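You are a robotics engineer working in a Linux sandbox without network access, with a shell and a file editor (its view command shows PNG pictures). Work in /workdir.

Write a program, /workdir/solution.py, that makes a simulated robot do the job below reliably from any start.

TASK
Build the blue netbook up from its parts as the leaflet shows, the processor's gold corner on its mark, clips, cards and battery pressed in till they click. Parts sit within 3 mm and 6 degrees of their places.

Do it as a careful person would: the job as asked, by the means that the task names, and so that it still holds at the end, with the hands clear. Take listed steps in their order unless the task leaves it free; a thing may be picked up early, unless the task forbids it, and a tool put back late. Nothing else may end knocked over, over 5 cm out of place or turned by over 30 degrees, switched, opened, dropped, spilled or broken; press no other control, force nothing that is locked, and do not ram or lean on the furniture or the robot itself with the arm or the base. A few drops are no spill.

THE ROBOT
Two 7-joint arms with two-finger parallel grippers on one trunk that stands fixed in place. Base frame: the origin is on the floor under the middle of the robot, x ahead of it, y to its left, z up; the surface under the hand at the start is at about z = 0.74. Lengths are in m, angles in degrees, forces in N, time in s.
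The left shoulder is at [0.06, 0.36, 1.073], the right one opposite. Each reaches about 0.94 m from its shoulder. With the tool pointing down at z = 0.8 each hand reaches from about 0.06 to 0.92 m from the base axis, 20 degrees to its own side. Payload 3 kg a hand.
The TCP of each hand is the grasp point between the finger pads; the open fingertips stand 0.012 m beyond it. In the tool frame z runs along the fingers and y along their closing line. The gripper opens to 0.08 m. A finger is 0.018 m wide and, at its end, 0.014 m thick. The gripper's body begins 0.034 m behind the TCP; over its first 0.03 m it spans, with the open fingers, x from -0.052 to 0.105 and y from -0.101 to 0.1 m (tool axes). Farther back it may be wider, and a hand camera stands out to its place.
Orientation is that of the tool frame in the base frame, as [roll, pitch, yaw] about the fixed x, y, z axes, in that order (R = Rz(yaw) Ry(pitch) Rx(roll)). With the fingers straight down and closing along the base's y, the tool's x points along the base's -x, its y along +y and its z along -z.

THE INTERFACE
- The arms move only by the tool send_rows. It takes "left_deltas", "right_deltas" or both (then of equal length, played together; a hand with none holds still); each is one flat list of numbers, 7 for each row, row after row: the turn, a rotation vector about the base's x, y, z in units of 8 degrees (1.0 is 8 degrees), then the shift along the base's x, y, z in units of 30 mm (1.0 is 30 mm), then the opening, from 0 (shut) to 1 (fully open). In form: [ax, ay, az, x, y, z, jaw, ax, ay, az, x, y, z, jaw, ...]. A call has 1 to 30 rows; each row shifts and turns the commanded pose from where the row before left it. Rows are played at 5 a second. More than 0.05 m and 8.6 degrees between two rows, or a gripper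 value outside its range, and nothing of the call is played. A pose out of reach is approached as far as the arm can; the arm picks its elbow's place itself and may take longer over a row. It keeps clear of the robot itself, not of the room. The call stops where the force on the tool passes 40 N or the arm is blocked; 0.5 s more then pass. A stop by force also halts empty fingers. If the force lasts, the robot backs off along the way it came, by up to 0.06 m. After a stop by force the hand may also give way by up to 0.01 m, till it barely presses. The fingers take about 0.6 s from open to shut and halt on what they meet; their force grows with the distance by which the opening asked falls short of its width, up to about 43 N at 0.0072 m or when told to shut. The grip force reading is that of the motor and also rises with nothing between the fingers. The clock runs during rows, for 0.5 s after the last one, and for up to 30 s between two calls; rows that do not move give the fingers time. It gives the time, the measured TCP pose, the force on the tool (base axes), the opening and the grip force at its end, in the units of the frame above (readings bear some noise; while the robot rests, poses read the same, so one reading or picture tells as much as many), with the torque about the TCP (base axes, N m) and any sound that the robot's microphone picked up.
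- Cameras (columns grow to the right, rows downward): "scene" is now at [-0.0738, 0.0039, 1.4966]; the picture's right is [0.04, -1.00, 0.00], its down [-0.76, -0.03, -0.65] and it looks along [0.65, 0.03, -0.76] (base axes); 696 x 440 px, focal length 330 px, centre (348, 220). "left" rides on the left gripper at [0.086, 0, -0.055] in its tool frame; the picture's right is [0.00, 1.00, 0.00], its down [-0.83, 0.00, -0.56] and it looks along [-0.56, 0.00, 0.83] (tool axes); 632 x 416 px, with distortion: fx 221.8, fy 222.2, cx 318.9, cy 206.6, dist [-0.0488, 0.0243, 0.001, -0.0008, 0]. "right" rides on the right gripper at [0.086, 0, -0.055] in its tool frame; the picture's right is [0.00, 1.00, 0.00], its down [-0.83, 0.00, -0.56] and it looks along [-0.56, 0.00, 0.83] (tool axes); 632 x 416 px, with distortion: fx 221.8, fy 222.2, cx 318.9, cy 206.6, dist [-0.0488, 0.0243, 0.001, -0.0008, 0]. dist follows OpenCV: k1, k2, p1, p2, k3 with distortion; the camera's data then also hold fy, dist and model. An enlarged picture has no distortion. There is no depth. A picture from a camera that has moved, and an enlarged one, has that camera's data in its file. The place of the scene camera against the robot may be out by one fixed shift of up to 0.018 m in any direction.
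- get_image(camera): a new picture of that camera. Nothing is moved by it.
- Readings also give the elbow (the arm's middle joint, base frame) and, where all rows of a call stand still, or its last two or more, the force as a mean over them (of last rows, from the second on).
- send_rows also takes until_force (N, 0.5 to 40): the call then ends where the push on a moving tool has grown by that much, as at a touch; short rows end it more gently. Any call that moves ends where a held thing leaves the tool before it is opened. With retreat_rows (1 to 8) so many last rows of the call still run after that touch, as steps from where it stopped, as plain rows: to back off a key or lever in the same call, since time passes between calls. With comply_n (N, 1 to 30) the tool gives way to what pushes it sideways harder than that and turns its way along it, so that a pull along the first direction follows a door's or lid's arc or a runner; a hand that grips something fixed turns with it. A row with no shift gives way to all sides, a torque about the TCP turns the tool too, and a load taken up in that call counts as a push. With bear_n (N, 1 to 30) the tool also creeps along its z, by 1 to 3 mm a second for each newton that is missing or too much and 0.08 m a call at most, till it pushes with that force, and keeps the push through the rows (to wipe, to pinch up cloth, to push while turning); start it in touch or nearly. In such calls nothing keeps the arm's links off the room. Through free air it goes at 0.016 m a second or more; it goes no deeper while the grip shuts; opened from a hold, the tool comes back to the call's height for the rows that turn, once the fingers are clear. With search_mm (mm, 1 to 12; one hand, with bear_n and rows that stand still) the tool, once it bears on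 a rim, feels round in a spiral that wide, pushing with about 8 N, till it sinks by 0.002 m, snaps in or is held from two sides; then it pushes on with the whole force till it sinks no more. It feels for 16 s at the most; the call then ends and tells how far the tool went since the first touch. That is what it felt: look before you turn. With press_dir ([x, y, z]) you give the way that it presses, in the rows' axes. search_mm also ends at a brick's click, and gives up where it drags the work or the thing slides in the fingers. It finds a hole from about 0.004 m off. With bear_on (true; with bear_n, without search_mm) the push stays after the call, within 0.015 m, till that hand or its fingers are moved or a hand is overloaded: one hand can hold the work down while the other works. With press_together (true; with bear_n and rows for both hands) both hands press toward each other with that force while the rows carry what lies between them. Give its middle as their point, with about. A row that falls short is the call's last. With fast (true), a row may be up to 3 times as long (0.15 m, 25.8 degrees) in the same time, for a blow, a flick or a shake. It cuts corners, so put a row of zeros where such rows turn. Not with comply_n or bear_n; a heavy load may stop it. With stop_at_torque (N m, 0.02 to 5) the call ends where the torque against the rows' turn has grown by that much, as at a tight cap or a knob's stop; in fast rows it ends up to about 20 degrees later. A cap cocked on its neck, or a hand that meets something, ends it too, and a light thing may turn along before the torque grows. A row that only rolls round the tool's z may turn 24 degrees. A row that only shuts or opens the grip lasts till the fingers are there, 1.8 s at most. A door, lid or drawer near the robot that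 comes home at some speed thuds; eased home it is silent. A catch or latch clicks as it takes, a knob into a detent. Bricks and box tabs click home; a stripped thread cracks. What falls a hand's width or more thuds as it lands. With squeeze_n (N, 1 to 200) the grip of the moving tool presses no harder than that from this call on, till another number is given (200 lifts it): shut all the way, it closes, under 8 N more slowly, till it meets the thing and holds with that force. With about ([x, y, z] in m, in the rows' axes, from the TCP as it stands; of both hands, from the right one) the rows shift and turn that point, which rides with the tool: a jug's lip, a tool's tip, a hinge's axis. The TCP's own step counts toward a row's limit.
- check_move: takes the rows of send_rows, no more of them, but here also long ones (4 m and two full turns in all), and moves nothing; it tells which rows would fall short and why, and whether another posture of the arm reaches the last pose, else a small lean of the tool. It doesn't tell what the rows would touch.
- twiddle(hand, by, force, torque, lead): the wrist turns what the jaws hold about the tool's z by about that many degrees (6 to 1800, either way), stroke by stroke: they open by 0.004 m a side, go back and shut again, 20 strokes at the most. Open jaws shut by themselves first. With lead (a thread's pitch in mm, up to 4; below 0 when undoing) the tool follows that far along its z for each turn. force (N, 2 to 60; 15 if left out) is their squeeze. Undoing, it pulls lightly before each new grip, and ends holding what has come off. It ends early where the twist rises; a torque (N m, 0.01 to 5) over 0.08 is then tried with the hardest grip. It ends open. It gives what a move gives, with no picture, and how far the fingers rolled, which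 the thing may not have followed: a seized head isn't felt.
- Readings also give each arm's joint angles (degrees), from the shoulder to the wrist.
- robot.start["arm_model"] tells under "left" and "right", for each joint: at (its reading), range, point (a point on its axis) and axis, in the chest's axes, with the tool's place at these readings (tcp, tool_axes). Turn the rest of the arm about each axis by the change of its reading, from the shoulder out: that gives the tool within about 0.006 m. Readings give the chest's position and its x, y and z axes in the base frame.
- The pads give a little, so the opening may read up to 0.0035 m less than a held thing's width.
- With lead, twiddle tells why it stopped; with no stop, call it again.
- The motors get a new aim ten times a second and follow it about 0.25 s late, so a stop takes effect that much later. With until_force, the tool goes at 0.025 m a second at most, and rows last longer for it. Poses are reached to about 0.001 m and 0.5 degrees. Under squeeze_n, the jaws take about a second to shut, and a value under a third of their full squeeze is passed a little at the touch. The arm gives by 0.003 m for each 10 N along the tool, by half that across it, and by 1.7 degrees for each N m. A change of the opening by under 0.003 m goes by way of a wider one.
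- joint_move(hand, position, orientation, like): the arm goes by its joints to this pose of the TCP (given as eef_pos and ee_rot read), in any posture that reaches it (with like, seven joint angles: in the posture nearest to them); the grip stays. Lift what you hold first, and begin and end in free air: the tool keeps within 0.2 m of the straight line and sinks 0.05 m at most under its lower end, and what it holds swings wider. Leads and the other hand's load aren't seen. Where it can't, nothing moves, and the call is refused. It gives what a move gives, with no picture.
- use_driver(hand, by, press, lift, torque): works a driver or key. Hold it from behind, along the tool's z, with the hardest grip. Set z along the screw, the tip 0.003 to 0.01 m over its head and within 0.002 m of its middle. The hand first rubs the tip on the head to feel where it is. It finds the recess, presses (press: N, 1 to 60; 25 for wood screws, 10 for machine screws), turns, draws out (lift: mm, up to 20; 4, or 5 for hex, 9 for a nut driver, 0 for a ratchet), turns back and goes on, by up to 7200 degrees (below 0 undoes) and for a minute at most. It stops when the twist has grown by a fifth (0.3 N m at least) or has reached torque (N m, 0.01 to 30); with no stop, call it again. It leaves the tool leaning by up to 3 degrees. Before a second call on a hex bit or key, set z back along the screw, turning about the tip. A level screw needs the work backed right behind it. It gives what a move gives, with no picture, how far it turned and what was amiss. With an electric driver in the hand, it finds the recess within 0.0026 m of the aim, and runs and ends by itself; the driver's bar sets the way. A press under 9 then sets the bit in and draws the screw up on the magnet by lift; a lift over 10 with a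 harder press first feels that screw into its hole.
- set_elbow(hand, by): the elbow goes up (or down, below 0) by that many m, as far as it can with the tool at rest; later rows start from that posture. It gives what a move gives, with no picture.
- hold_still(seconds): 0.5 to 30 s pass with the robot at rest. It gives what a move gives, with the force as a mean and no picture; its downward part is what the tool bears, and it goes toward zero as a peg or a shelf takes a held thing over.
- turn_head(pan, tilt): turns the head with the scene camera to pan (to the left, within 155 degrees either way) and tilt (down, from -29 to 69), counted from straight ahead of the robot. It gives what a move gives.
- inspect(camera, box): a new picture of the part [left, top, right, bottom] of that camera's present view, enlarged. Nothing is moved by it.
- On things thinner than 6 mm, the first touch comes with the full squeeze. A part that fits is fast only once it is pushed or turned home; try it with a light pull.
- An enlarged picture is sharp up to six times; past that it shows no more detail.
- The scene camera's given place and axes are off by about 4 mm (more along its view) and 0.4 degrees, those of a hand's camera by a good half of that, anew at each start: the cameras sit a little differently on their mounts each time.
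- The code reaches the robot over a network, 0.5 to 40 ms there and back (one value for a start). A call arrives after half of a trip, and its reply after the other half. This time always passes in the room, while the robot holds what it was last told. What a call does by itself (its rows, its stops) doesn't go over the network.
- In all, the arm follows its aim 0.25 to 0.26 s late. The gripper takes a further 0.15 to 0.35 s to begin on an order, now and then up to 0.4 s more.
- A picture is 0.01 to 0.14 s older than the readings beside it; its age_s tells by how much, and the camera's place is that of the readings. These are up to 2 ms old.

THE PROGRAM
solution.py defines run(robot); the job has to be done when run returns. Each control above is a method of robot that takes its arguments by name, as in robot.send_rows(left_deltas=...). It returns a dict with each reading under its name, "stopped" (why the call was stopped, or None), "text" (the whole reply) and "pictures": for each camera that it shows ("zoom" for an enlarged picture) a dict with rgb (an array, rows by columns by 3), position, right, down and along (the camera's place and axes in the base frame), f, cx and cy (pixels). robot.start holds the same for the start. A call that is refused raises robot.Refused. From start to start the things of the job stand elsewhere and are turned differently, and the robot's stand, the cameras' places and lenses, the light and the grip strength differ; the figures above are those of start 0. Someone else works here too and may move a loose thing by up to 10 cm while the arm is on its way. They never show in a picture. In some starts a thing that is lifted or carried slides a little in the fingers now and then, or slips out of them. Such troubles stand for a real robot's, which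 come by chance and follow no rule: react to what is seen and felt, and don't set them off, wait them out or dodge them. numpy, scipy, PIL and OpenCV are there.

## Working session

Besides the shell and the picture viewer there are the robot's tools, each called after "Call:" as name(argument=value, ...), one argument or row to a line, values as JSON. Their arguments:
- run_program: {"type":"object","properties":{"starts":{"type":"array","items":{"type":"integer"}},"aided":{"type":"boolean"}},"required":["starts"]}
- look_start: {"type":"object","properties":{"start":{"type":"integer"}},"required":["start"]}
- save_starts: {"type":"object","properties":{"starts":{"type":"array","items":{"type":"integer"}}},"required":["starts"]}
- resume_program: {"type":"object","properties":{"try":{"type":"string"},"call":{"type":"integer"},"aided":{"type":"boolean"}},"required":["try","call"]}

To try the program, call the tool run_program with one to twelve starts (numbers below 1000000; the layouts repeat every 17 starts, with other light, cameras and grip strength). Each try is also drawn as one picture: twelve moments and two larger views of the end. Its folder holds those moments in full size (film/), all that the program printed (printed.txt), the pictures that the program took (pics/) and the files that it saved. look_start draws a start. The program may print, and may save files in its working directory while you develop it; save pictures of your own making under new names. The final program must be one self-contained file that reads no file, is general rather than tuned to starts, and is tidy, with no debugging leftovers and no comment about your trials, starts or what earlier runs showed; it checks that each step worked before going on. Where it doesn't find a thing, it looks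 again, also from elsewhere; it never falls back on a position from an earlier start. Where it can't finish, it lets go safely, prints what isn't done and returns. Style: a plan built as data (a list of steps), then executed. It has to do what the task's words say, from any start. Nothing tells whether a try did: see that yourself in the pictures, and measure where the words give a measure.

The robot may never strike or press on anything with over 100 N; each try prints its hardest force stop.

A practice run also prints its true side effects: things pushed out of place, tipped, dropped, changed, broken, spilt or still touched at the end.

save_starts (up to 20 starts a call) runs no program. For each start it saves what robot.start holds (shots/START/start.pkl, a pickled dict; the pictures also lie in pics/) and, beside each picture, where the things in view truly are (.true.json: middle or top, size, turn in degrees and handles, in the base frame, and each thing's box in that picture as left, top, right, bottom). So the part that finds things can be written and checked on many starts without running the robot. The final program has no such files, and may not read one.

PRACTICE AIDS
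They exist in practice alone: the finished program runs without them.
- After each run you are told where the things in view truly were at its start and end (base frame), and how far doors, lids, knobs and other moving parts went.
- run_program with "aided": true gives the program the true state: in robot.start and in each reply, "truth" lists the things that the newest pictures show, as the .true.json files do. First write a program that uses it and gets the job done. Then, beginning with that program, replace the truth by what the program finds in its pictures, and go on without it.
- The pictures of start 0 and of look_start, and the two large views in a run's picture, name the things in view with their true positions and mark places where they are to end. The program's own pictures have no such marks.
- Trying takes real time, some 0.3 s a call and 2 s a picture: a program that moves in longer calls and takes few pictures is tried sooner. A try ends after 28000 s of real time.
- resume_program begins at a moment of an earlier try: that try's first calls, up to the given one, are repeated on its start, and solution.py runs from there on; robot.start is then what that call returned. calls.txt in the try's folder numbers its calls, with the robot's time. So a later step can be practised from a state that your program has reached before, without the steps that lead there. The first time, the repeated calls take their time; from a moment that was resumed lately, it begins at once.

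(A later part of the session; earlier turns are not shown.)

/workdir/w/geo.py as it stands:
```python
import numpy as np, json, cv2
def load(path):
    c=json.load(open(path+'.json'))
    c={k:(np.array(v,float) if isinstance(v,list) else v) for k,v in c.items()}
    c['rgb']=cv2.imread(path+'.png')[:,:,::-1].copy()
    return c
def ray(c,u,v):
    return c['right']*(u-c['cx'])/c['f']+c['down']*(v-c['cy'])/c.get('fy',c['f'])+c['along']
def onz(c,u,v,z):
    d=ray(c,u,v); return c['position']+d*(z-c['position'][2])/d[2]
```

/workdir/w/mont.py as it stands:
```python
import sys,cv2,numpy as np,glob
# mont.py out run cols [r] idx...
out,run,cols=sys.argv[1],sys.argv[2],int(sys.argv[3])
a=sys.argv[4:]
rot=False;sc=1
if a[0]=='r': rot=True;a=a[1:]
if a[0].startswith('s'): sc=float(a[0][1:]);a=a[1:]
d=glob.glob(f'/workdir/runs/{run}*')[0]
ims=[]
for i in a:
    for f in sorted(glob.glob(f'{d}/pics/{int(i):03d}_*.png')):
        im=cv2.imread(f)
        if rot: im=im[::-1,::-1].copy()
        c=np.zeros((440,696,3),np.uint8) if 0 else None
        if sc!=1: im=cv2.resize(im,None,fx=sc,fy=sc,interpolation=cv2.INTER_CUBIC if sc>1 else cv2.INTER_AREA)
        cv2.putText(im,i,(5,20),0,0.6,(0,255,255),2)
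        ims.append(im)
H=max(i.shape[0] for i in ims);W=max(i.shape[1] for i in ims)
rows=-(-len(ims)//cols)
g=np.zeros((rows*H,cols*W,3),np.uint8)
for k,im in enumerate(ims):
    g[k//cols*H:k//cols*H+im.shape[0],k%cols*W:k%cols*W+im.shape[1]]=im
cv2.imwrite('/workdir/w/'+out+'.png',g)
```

Call:
run_program(
  starts=[9,10,11,12,13,14,15,16],
  aided=true,
)

```text
start 9: the program ran to its end; ended at 42 s after 43 calls; force stops 0; side effects: none; picture: runs/009_start9/film.png
truly, at the start (base frame, m): blue netbook chassis middle [0.455, 0.01, 0.753], turned 176.0 degrees; green main board middle [0.734, 0.029, 0.758], turned -101.0 degrees; netbook processor middle [0.656, -0.152, 0.753], turned -90.0 degrees; blower fan middle [0.673, 0.281, 0.745], turned 151.0 degrees; blower fan middle [0.637, 0.172, 0.745], turned -88.0 degrees; copper heat sink middle [0.429, 0.256, 0.749], turned -15.0 degrees; purple usb board middle [0.657, -0.268, 0.755], turned -90.0 degrees; yellow clock cell middle [0.657, -0.21, 0.753], turned -90.0 degrees; grey netbook speaker middle [0.403, -0.157, 0.745], turned 121.0 degrees; grey netbook speaker middle [0.812, -0.35, 0.745], turned -108.0 degrees; red retaining clip middle [0.698, -0.37, 0.743], turned -152.0 degrees; red retaining clip middle [0.635, -0.08, 0.743], turned -44.0 degrees; blue memory module middle [0.542, -0.164, 0.753], turned -90.0 degrees; blue memory module middle [0.543, -0.258, 0.753], turned -90.0 degrees; black storage card middle [0.599, -0.161, 0.753], turned -90.0 degrees; red wireless card middle [0.6, -0.251, 0.753], turned -90.0 degrees
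truly, at the end (base frame, m): blue netbook chassis middle [0.455, 0.01, 0.753], turned 176.0 degrees; green main board middle [0.734, 0.029, 0.758], turned -101.0 degrees; netbook processor middle [0.656, -0.152, 0.753], turned -90.0 degrees; blower fan middle [0.673, 0.281, 0.745], turned 151.0 degrees; blower fan middle [0.637, 0.172, 0.745], turned -88.0 degrees; copper heat sink middle [0.429, 0.256, 0.749], turned -15.0 degrees; purple usb board middle [0.657, -0.268, 0.755], turned -90.0 degrees; yellow clock cell middle [0.657, -0.21, 0.753], turned -90.0 degrees; grey netbook speaker middle [0.403, -0.157, 0.745], turned 121.0 degrees; grey netbook speaker middle [0.812, -0.35, 0.745], turned -108.0 degrees; red retaining clip middle [0.698, -0.37, 0.743], turned -152.0 degrees; red retaining clip middle [0.635, -0.08, 0.743], turned -44.0 degrees; blue memory module middle [0.542, -0.164, 0.753], turned -90.0 degrees; blue memory module middle [0.543, -0.258, 0.753], turned -90.0 degrees; black storage card middle [0.599, -0.161, 0.753], turned -90.0 degrees; red wireless card middle [0.6, -0.251, 0.753], turned -90.0 degrees
real 67.46812629699707

start 10: the program ran to its end; ended at 40 s after 43 calls; force stops 0; side effects: none; picture: runs/009_start10/film.png
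truly, at the start (base frame, m): blue netbook chassis middle [0.567, -0.09, 0.753], turned -7.0 degrees; green main board middle [0.862, -0.092, 0.758], turned -93.0 degrees; netbook processor middle [0.719, -0.281, 0.753], turned -86.0 degrees; blower fan middle [0.781, 0.208, 0.745], turned -102.0 degrees; blower fan middle [0.773, 0.091, 0.745], turned -87.0 degrees; copper heat sink middle [0.642, 0.182, 0.746], turned -97.0 degrees; purple usb board middle [0.726, -0.396, 0.755], turned -86.0 degrees; yellow clock cell middle [0.722, -0.338, 0.753], turned -86.0 degrees; grey netbook speaker middle [0.758, -0.077, 0.745], turned -172.0 degrees; grey netbook speaker middle [0.806, -0.394, 0.745], turned -143.0 degrees; red retaining clip middle [0.524, -0.393, 0.743], turned -104.0 degrees; red retaining clip middle [0.762, -0.142, 0.743], turned 101.0 degrees; blue memory module middle [0.606, -0.299, 0.753], turned -86.0 degrees; blue memory module middle [0.612, -0.393, 0.753], turned -86.0 degrees; black storage card middle [0.662, -0.292, 0.753], turned -86.0 degrees; red wireless card middle [0.668, -0.382, 0.753], turned -86.0 degrees
truly, at the end (base frame, m): blue netbook chassis middle [0.567, -0.09, 0.753], turned -7.0 degrees; green main board middle [0.862, -0.092, 0.758], turned -93.0 degrees; netbook processor middle [0.719, -0.281, 0.753], turned -86.0 degrees; blower fan middle [0.781, 0.208, 0.745], turned -102.0 degrees; blower fan middle [0.773, 0.091, 0.745], turned -87.0 degrees; copper heat sink middle [0.642, 0.182, 0.746], turned -97.0 degrees; purple usb board middle [0.726, -0.396, 0.755], turned -86.0 degrees; yellow clock cell middle [0.722, -0.338, 0.753], turned -86.0 degrees; grey netbook speaker middle [0.758, -0.077, 0.745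], turned -172.0 degrees; grey netbook speaker middle [0.806, -0.394, 0.745], turned -143.0 degrees; red retaining clip middle [0.524, -0.393, 0.743], turned -104.0 degrees; red retaining clip middle [0.762, -0.142, 0.743], turned 101.0 degrees; blue memory module middle [0.606, -0.299, 0.753], turned -86.0 degrees; blue memory module middle [0.612, -0.393, 0.753], turned -86.0 degrees; black storage card middle [0.662, -0.292, 0.753], turned -86.0 degrees; red wireless card middle [0.668, -0.382, 0.753], turned -86.0 degrees
real 68.42557501792908

start 11: the program ran to its end; ended at 38 s after 43 calls; force stops 0; side effects: none; picture: runs/009_start11/film.png
truly, at the start (base frame, m): blue netbook chassis middle [0.594, 0.098, 0.753], turned -86.0 degrees; green main board middle [0.756, 0.104, 0.758], turned -95.0 degrees; netbook processor middle [0.635, -0.124, 0.753], turned -86.0 degrees; blower fan middle [0.641, 0.426, 0.745], turned -77.0 degrees; blower fan middle [0.668, 0.301, 0.745], turned -102.0 degrees; copper heat sink middle [0.487, 0.387, 0.746], turned -172.0 degrees; purple usb board middle [0.644, -0.239, 0.755], turned -86.0 degrees; yellow clock cell middle [0.64, -0.181, 0.753], turned -86.0 degrees; grey netbook speaker middle [0.746, -0.136, 0.745], turned -17.0 degrees; grey netbook speaker middle [0.876, -0.209, 0.745], turned 101.0 degrees; red retaining clip middle [0.83, -0.202, 0.743], turned -58.0 degrees; red retaining clip middle [0.75, -0.24, 0.743], turned 97.0 degrees; blue memory module middle [0.523, -0.143, 0.753], turned -86.0 degrees; blue memory module middle [0.53, -0.237, 0.753], turned -86.0 degrees; black storage card middle [0.579, -0.136, 0.753], turned -86.0 degrees; red wireless card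 middle [0.586, -0.226, 0.753], turned -86.0 degrees
truly, at the end (base frame, m): blue netbook chassis middle [0.594, 0.098, 0.753], turned -86.0 degrees; green main board middle [0.756, 0.104, 0.758], turned -95.0 degrees; netbook processor middle [0.635, -0.124, 0.753], turned -86.0 degrees; blower fan middle [0.641, 0.426, 0.745], turned -77.0 degrees; blower fan middle [0.668, 0.301, 0.745], turned -102.0 degrees; copper heat sink middle [0.487, 0.387, 0.746], turned -172.0 degrees; purple usb board middle [0.644, -0.239, 0.755], turned -86.0 degrees; yellow clock cell middle [0.64, -0.181, 0.753], turned -86.0 degrees; grey netbook speaker middle [0.746, -0.136, 0.745], turned -17.0 degrees; grey netbook speaker middle [0.876, -0.209, 0.745], turned 101.0 degrees; red retaining clip middle [0.83, -0.202, 0.743], turned -58.0 degrees; red retaining clip middle [0.75, -0.24, 0.743], turned 97.0 degrees; blue memory module middle [0.523, -0.143, 0.753], turned -86.0 degrees; blue memory module middle [0.53, -0.237, 0.753], turned -86.0 degrees; black storage card middle [0.579, -0.136, 0.753], turned -86.0 degrees; red wireless card middle [0.586, -0.226, 0.753], turned -86.0 degrees
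real 69.07508993148804

start 12: the program ran to its end; ended at 37 s after 43 calls; force stops 0; side effects: none; picture: runs/009_start12/film.png
truly, at the start (base frame, m): blue netbook chassis middle [0.547, 0.049, 0.753], turned -179.0 degrees; green main board middle [0.791, -0.021, 0.758], turned -85.0 degrees; netbook processor middle [0.66, -0.096, 0.753], turned -81.0 degrees; blower fan middle [0.642, 0.294, 0.745], turned -102.0 degrees; blower fan middle [0.785, 0.194, 0.745], turned -85.0 degrees; copper heat sink middle [0.433, 0.238, 0.747], turned -89.0 degrees; purple usb board middle [0.678, -0.21, 0.755], turned -81.0 degrees; yellow clock cell middle [0.669, -0.153, 0.753], turned -81.0 degrees; grey netbook speaker middle [0.851, -0.189, 0.745], turned 174.0 degrees; grey netbook speaker middle [0.767, -0.276, 0.745], turned 34.0 degrees; red retaining clip middle [0.775, -0.167, 0.743], turned 32.0 degrees; red retaining clip middle [0.511, -0.286, 0.743], turned -70.0 degrees; blue memory module middle [0.549, -0.124, 0.753], turned -81.0 degrees; blue memory module middle [0.564, -0.217, 0.753], turned -81.0 degrees; black storage card middle [0.605, -0.112, 0.753], turned -81.0 degrees; red wireless card middle [0.619, -0.201, 0.753], turned -81.0 degrees
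truly, at the end (base frame, m): blue netbook chassis middle [0.547, 0.049, 0.753], turned -179.0 degrees; green main board middle [0.791, -0.021, 0.758], turned -85.0 degrees; netbook processor middle [0.66, -0.096, 0.753], turned -81.0 degrees; blower fan middle [0.642, 0.294, 0.745], turned -102.0 degrees; blower fan middle [0.785, 0.194, 0.745], turned -85.0 degrees; copper heat sink middle [0.433, 0.238, 0.747], turned -89.0 degrees; purple usb board middle [0.678, -0.21, 0.755], turned -81.0 degrees; yellow clock cell middle [0.669, -0.153, 0.753], turned -81.0 degrees; grey netbook speaker middle [0.851, -0.189, 0.745], turned 174.0 degrees; grey netbook speaker middle [0.767, -0.276, 0.745], turned 34.0 degrees; red retaining clip middle [0.775, -0.167, 0.743], turned 32.0 degrees; red retaining clip middle [0.511, -0.286, 0.743], turned -70.0 degrees; blue memory module middle [0.549, -0.124, 0.753], turned -81.0 degrees; blue memory module middle [0.564, -0.217, 0.753], turned -81.0 degrees; black storage card middle [0.605, -0.112, 0.753], turned -81.0 degrees; red wireless card middle [0.619, -0.201, 0.753], turned -81.0 degrees
real 70.86374974250793

start 13: the program ran to its end; ended at 38 s after 43 calls; force stops 0; side effects: none; picture: runs/009_start13/film.png
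truly, at the start (base frame, m): blue netbook chassis middle [0.636, -0.002, 0.753], turned -92.0 degrees; green main board middle [0.802, -0.014, 0.758], turned -85.0 degrees; netbook processor middle [0.717, -0.213, 0.753], turned -95.0 degrees; blower fan middle [0.731, 0.285, 0.745], turned -118.0 degrees; blower fan middle [0.71, 0.195, 0.745], turned -113.0 degrees; copper heat sink middle [0.538, 0.275, 0.747], turned 126.0 degrees; purple usb board middle [0.707, -0.329, 0.755], turned -95.0 degrees; yellow clock cell middle [0.712, -0.271, 0.753], turned -95.0 degrees; grey netbook speaker middle [0.452, -0.079, 0.745], turned -180.0 degrees; grey netbook speaker middle [0.839, -0.275, 0.745], turned -149.0 degrees; red retaining clip middle [0.479, -0.19, 0.743], turned 106.0 degrees; red retaining clip middle [0.462, -0.119, 0.743], turned 148.0 degrees; blue memory module middle [0.603, -0.214, 0.753], turned -95.0 degrees; blue memory module middle [0.594, -0.308, 0.753], turned -95.0 degrees; black storage card middle [0.66, -0.216, 0.753], turned -95.0 degrees; red wireless card middle [0.652, -0.306, 0.753], turned -95.0 degrees
truly, at the end (base frame, m): blue netbook chassis middle [0.636, -0.002, 0.753], turned -92.0 degrees; green main board middle [0.802, -0.014, 0.758], turned -85.0 degrees; netbook processor middle [0.717, -0.213, 0.753], turned -95.0 degrees; blower fan middle [0.731, 0.285, 0.745], turned -118.0 degrees; blower fan middle [0.71, 0.195, 0.745], turned -113.0 degrees; copper heat sink middle [0.538, 0.275, 0.747], turned 126.0 degrees; purple usb board middle [0.707, -0.329, 0.755], turned -95.0 degrees; yellow clock cell middle [0.712, -0.271, 0.753], turned -95.0 degrees; grey netbook speaker middle [0.452, -0.079, 0.745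], turned -180.0 degrees; grey netbook speaker middle [0.839, -0.275, 0.745], turned -149.0 degrees; red retaining clip middle [0.479, -0.19, 0.743], turned 106.0 degrees; red retaining clip middle [0.462, -0.119, 0.743], turned 148.0 degrees; blue memory module middle [0.603, -0.214, 0.753], turned -95.0 degrees; blue memory module middle [0.594, -0.308, 0.753], turned -95.0 degrees; black storage card middle [0.66, -0.216, 0.753], turned -95.0 degrees; red wireless card middle [0.652, -0.306, 0.753], turned -95.0 degrees
real 68.78568530082703

start 14: the program ran to its end; ended at 42 s after 43 calls; force stops 0; side effects: none; picture: runs/009_start14/film.png
truly, at the start (base frame, m): blue netbook chassis middle [0.561, -0.045, 0.753], turned 90.0 degrees; green main board middle [0.742, 0.06, 0.758], turned 95.0 degrees; netbook processor middle [0.612, -0.236, 0.753], turned -89.0 degrees; blower fan middle [0.674, 0.23, 0.745], turned -152.0 degrees; blower fan middle [0.684, 0.149, 0.745], turned -83.0 degrees; copper heat sink middle [0.488, 0.209, 0.75], turned -50.0 degrees; purple usb board middle [0.615, -0.352, 0.755], turned -89.0 degrees; yellow clock cell middle [0.614, -0.294, 0.753], turned -89.0 degrees; grey netbook speaker middle [0.696, -0.26, 0.745], turned -105.0 degrees; grey netbook speaker middle [0.73, -0.358, 0.745], turned -125.0 degrees; red retaining clip middle [0.684, -0.175, 0.743], turned 159.0 degrees; red retaining clip middle [0.535, -0.437, 0.743], turned -171.0 degrees; blue memory module middle [0.499, -0.25, 0.753], turned -89.0 degrees; blue memory module middle [0.501, -0.344, 0.753], turned -89.0 degrees; black storage card middle [0.556, -0.245, 0.753], turned -89.0 degrees; red wireless card middle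 [0.558, -0.335, 0.753], turned -89.0 degrees
truly, at the end (base frame, m): blue netbook chassis middle [0.561, -0.045, 0.753], turned 90.0 degrees; green main board middle [0.742, 0.06, 0.758], turned 95.0 degrees; netbook processor middle [0.612, -0.236, 0.753], turned -89.0 degrees; blower fan middle [0.674, 0.23, 0.745], turned -152.0 degrees; blower fan middle [0.684, 0.149, 0.745], turned -83.0 degrees; copper heat sink middle [0.488, 0.209, 0.75], turned -50.0 degrees; purple usb board middle [0.615, -0.352, 0.755], turned -89.0 degrees; yellow clock cell middle [0.614, -0.294, 0.753], turned -89.0 degrees; grey netbook speaker middle [0.696, -0.26, 0.745], turned -105.0 degrees; grey netbook speaker middle [0.73, -0.358, 0.745], turned -125.0 degrees; red retaining clip middle [0.684, -0.175, 0.743], turned 159.0 degrees; red retaining clip middle [0.535, -0.437, 0.743], turned -171.0 degrees; blue memory module middle [0.499, -0.25, 0.753], turned -89.0 degrees; blue memory module middle [0.501, -0.344, 0.753], turned -89.0 degrees; black storage card middle [0.556, -0.245, 0.753], turned -89.0 degrees; red wireless card middle [0.558, -0.335, 0.753], turned -89.0 degrees
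real 69.85597133636475

start 15: the program ran to its end; ended at 39 s after 43 calls; force stops 0; side effects: none; picture: runs/009_start15/film.png
truly, at the start (base frame, m): blue netbook chassis middle [0.566, -0.047, 0.753], turned 27.0 degrees; green main board middle [0.8, 0.136, 0.758], turned -88.0 degrees; netbook processor middle [0.659, -0.261, 0.753], turned -74.0 degrees; blower fan middle [0.777, 0.3, 0.745], turned 6.0 degrees; blower fan middle [0.718, 0.189, 0.745], turned -75.0 degrees; copper heat sink middle [0.599, 0.248, 0.745], turned 0.0 degrees; purple usb board middle [0.692, -0.372, 0.755], turned -74.0 degrees; yellow clock cell middle [0.675, -0.317, 0.753], turned -74.0 degrees; grey netbook speaker middle [0.774, -0.356, 0.745], turned 86.0 degrees; grey netbook speaker middle [0.825, -0.254, 0.745], turned 84.0 degrees; red retaining clip middle [0.84, -0.3, 0.743], turned -178.0 degrees; red retaining clip middle [0.782, -0.243, 0.743], turned -28.0 degrees; blue memory module middle [0.553, -0.304, 0.753], turned -74.0 degrees; blue memory module middle [0.579, -0.394, 0.753], turned -74.0 degrees; black storage card middle [0.607, -0.285, 0.753], turned -74.0 degrees; red wireless card middle [0.632, -0.371, 0.753], turned -74.0 degrees
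truly, at the end (base frame, m): blue netbook chassis middle [0.566, -0.047, 0.753], turned 27.0 degrees; green main board middle [0.8, 0.136, 0.758], turned -88.0 degrees; netbook processor middle [0.659, -0.261, 0.753], turned -74.0 degrees; blower fan middle [0.777, 0.3, 0.745], turned 6.0 degrees; blower fan middle [0.718, 0.189, 0.745], turned -75.0 degrees; copper heat sink middle [0.599, 0.248, 0.745], turned 0.0 degrees; purple usb board middle [0.692, -0.372, 0.755], turned -74.0 degrees; yellow clock cell middle [0.675, -0.317, 0.753], turned -74.0 degrees; grey netbook speaker middle [0.774, -0.356, 0.745], turned 86.0 degrees; grey netbook speaker middle [0.825, -0.254, 0.745], turned 84.0 degrees; red retaining clip middle [0.84, -0.3, 0.743], turned -178.0 degrees; red retaining clip middle [0.782, -0.243, 0.743], turned -28.0 degrees; blue memory module middle [0.553, -0.304, 0.753], turned -74.0 degrees; blue memory module middle [0.579, -0.394, 0.753], turned -74.0 degrees; black storage card middle [0.607, -0.285, 0.753], turned -74.0 degrees; red wireless card middle [0.632, -0.371, 0.753], turned -74.0 degrees
real 66.32956051826477

start 16: the program ran to its end; ended at 41 s after 43 calls; force stops 0; side effects: none; picture: runs/009_start16/film.png
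truly, at the start (base frame, m): blue netbook chassis middle [0.43, 0.093, 0.753], turned 3.0 degrees; green main board middle [0.706, 0.063, 0.758], turned -94.0 degrees; netbook processor middle [0.621, -0.117, 0.753], turned -97.0 degrees; blower fan middle [0.682, 0.373, 0.745], turned 146.0 degrees; blower fan middle [0.693, 0.236, 0.745], turned -81.0 degrees; copper heat sink middle [0.552, 0.349, 0.749], turned -15.0 degrees; purple usb board middle [0.607, -0.232, 0.755], turned -97.0 degrees; yellow clock cell middle [0.614, -0.175, 0.753], turned -97.0 degrees; grey netbook speaker middle [0.774, -0.226, 0.745], turned 18.0 degrees; grey netbook speaker middle [0.731, -0.115, 0.745], turned -75.0 degrees; red retaining clip middle [0.735, -0.279, 0.743], turned -107.0 degrees; red retaining clip middle [0.823, -0.207, 0.743], turned -179.0 degrees; blue memory module middle [0.506, -0.114, 0.753], turned -97.0 degrees; blue memory module middle [0.495, -0.208, 0.753], turned -97.0 degrees; black storage card middle [0.563, -0.118, 0.753], turned -97.0 degrees; red wireless card middle [0.552, -0.208, 0.753], turned -97.0 degrees
truly, at the end (base frame, m): blue netbook chassis middle [0.43, 0.093, 0.753], turned 3.0 degrees; green main board middle [0.706, 0.063, 0.758], turned -94.0 degrees; netbook processor middle [0.621, -0.117, 0.753], turned -97.0 degrees; blower fan middle [0.682, 0.373, 0.745], turned 146.0 degrees; blower fan middle [0.693, 0.236, 0.745], turned -81.0 degrees; copper heat sink middle [0.552, 0.349, 0.749], turned -15.0 degrees; purple usb board middle [0.607, -0.232, 0.755], turned -97.0 degrees; yellow clock cell middle [0.614, -0.175, 0.753], turned -97.0 degrees; grey netbook speaker middle [0.774, -0.226, 0.745], turned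 18.0 degrees; grey netbook speaker middle [0.731, -0.115, 0.745], turned -75.0 degrees; red retaining clip middle [0.735, -0.279, 0.743], turned -107.0 degrees; red retaining clip middle [0.823, -0.207, 0.743], turned -179.0 degrees; blue memory module middle [0.506, -0.114, 0.753], turned -97.0 degrees; blue memory module middle [0.495, -0.208, 0.753], turned -97.0 degrees; black storage card middle [0.563, -0.118, 0.753], turned -97.0 degrees; red wireless card middle [0.552, -0.208, 0.753], turned -97.0 degrees
real 68.36158537864685
```

```bash
cd /workdir/w; cat > data.py <<'E'
import glob,pickle,json,cv2,numpy as np
from geo import load
def survey(i):
    d=[x for x in glob.glob(f'/workdir/runs/00[89]_start{i}')][0]
    L=[l for l in pickle.load(open(d+'/log.pkl','rb')) if 'pic' in l]
    F=sorted(glob.glob(d+'/pics/*_zoom.png')); out={}
    for l,f in zip(L,F): out[l['side'][0]+l['tag']]=dict(load(f[:-4]),tool=l['pose'])
    for k,f in enumerate(F[len(L):]): out[f'scene{k}']=load(f[:-4])
    return out
def truth(i): return json.load(open(f'/workdir/shots/{i}/pics/000_scene.true.json'))['things']
def grid(name,ims,cols):
    H=max(i.shape[0] for i in ims);W=max(i.shape[1] for i in ims)
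    rows=-(-len(ims)//cols); g=np.zeros((rows*H,cols*W,3),np.uint8)
    for k,im in enumerate(ims): g[k//cols*H:k//cols*H+im.shape[0],k%cols*W:k%cols*W+im.shape[1]]=im
    cv2.imwrite('/workdir/w/'+name+'.png',g[:,:,::-1])
E
cat > t2.py <<'E'
from data import *
ims=[]
for i in range(17):
    S=survey(i); s=0.5
    X,Y=np.meshgrid(np.arange(1000,330,-1/s),np.arange(560,-560,-1/s),indexing='ij'); P=np.stack([X,Y,X*0+748],-1)/1000
    o=np.zeros(X.shape+(3,),np.uint8)
    for k in range(4):
        c=S[f'scene{k}']; q=P-c['position']; z=q@c['along']; u=c['cx']-.5+c['f']*(q@c['right'])/z; v=c['cy']-.5+c['f']*(q@c['down'])/z
        ok=(u>0)&(u<695)&(v>0)&(v<438); o[ok]=cv2.remap(cv2.GaussianBlur(c['rgb'],(0,0),.8),u.astype('f4'),v.astype('f4'),1)[ok]
    cv2.putText(o,str(i),(5,25),0,.8,(255,255,0),2); ims.append(o)
grid('a',ims[:9],3); grid('b',ims[9:],3)
E
python3 t2.py
```

```text
(no output)
```

View /workdir/w/a.png

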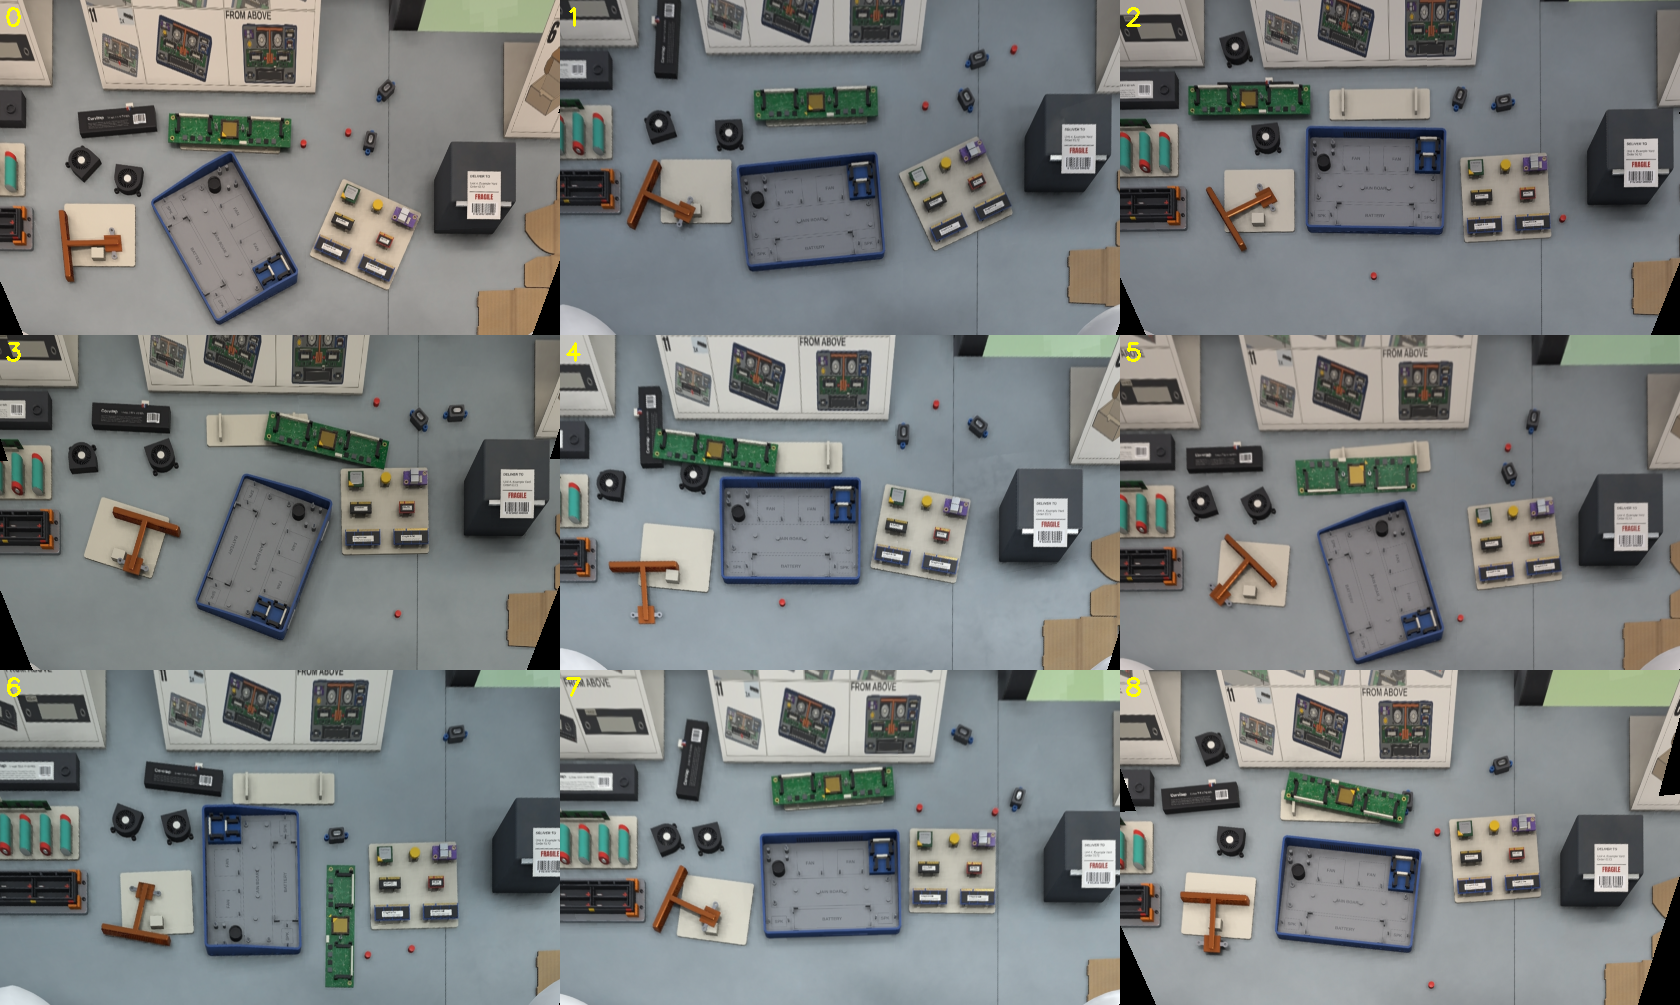

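View /workdir/w/b.png

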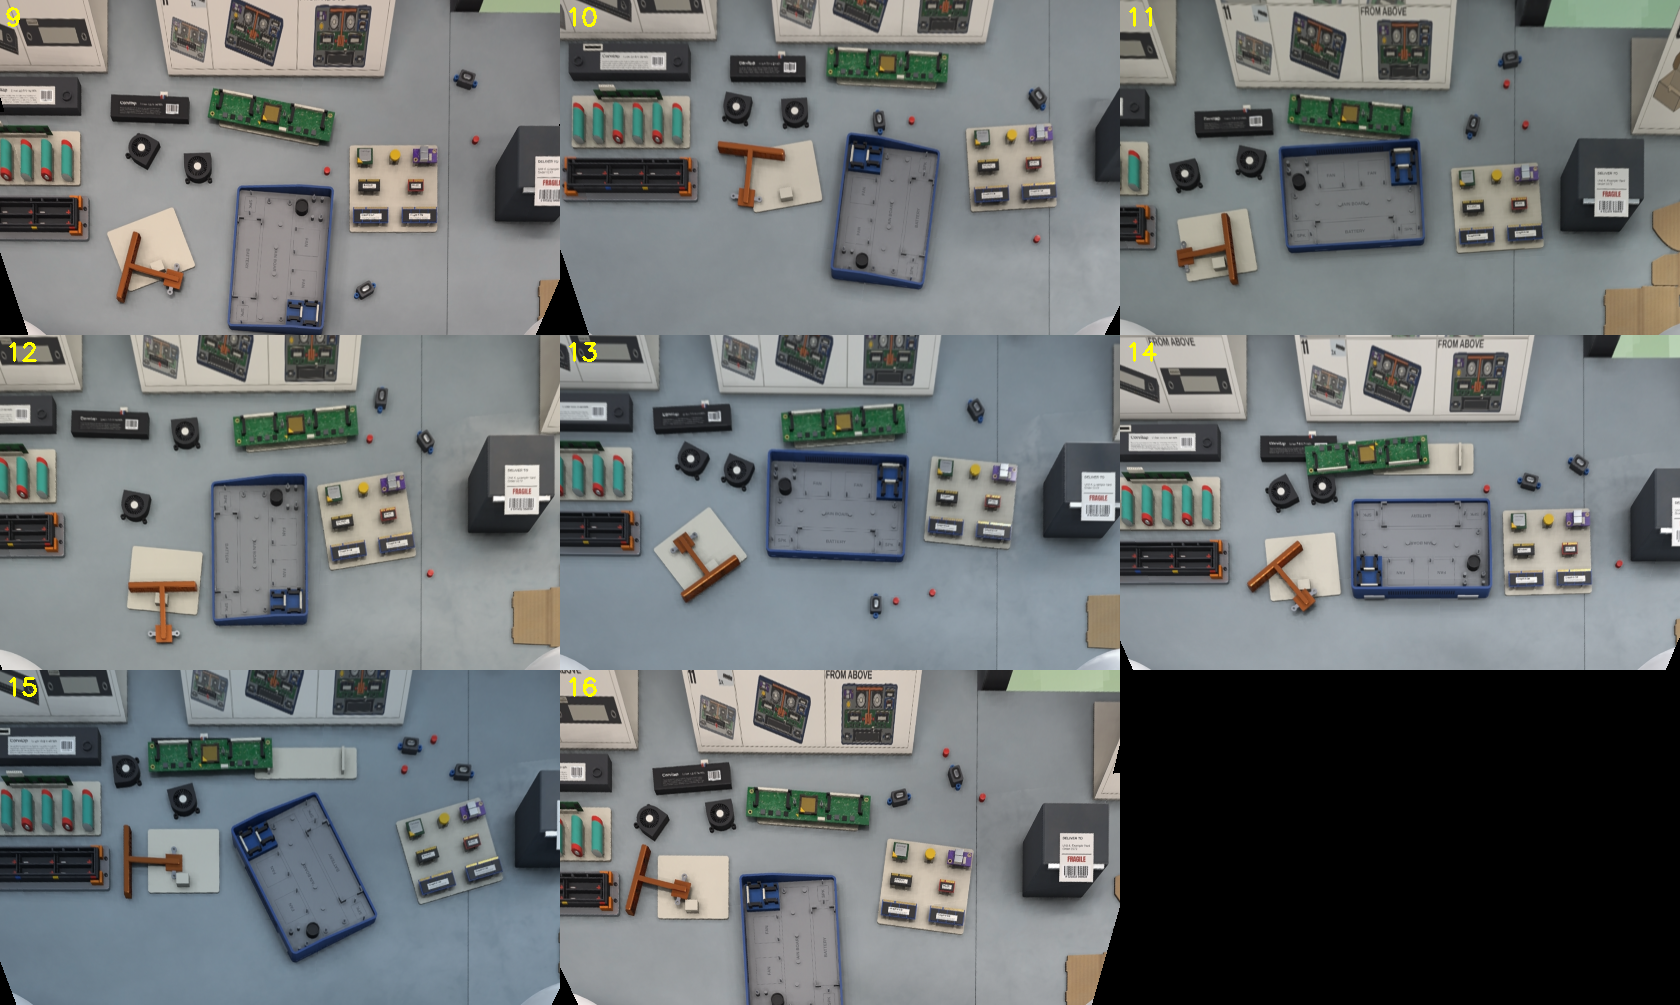

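```bash
cd /workdir; ls runs/005_start0/pics | grep png | tr '\n' ' '; python3 w/mont.py a 005 2 $(ls runs/005_start0/pics | grep zoom.png | tail -3 | cut -c1-3 | sed -n '1p;3p')
```

```text
000_left.png 000_right.png 000_scene.png 051_zoom.png 053_zoom.png 055_zoom.png 056_right.png 058_zoom.png 059_zoom.png 062_zoom.png 063_zoom.png 
```

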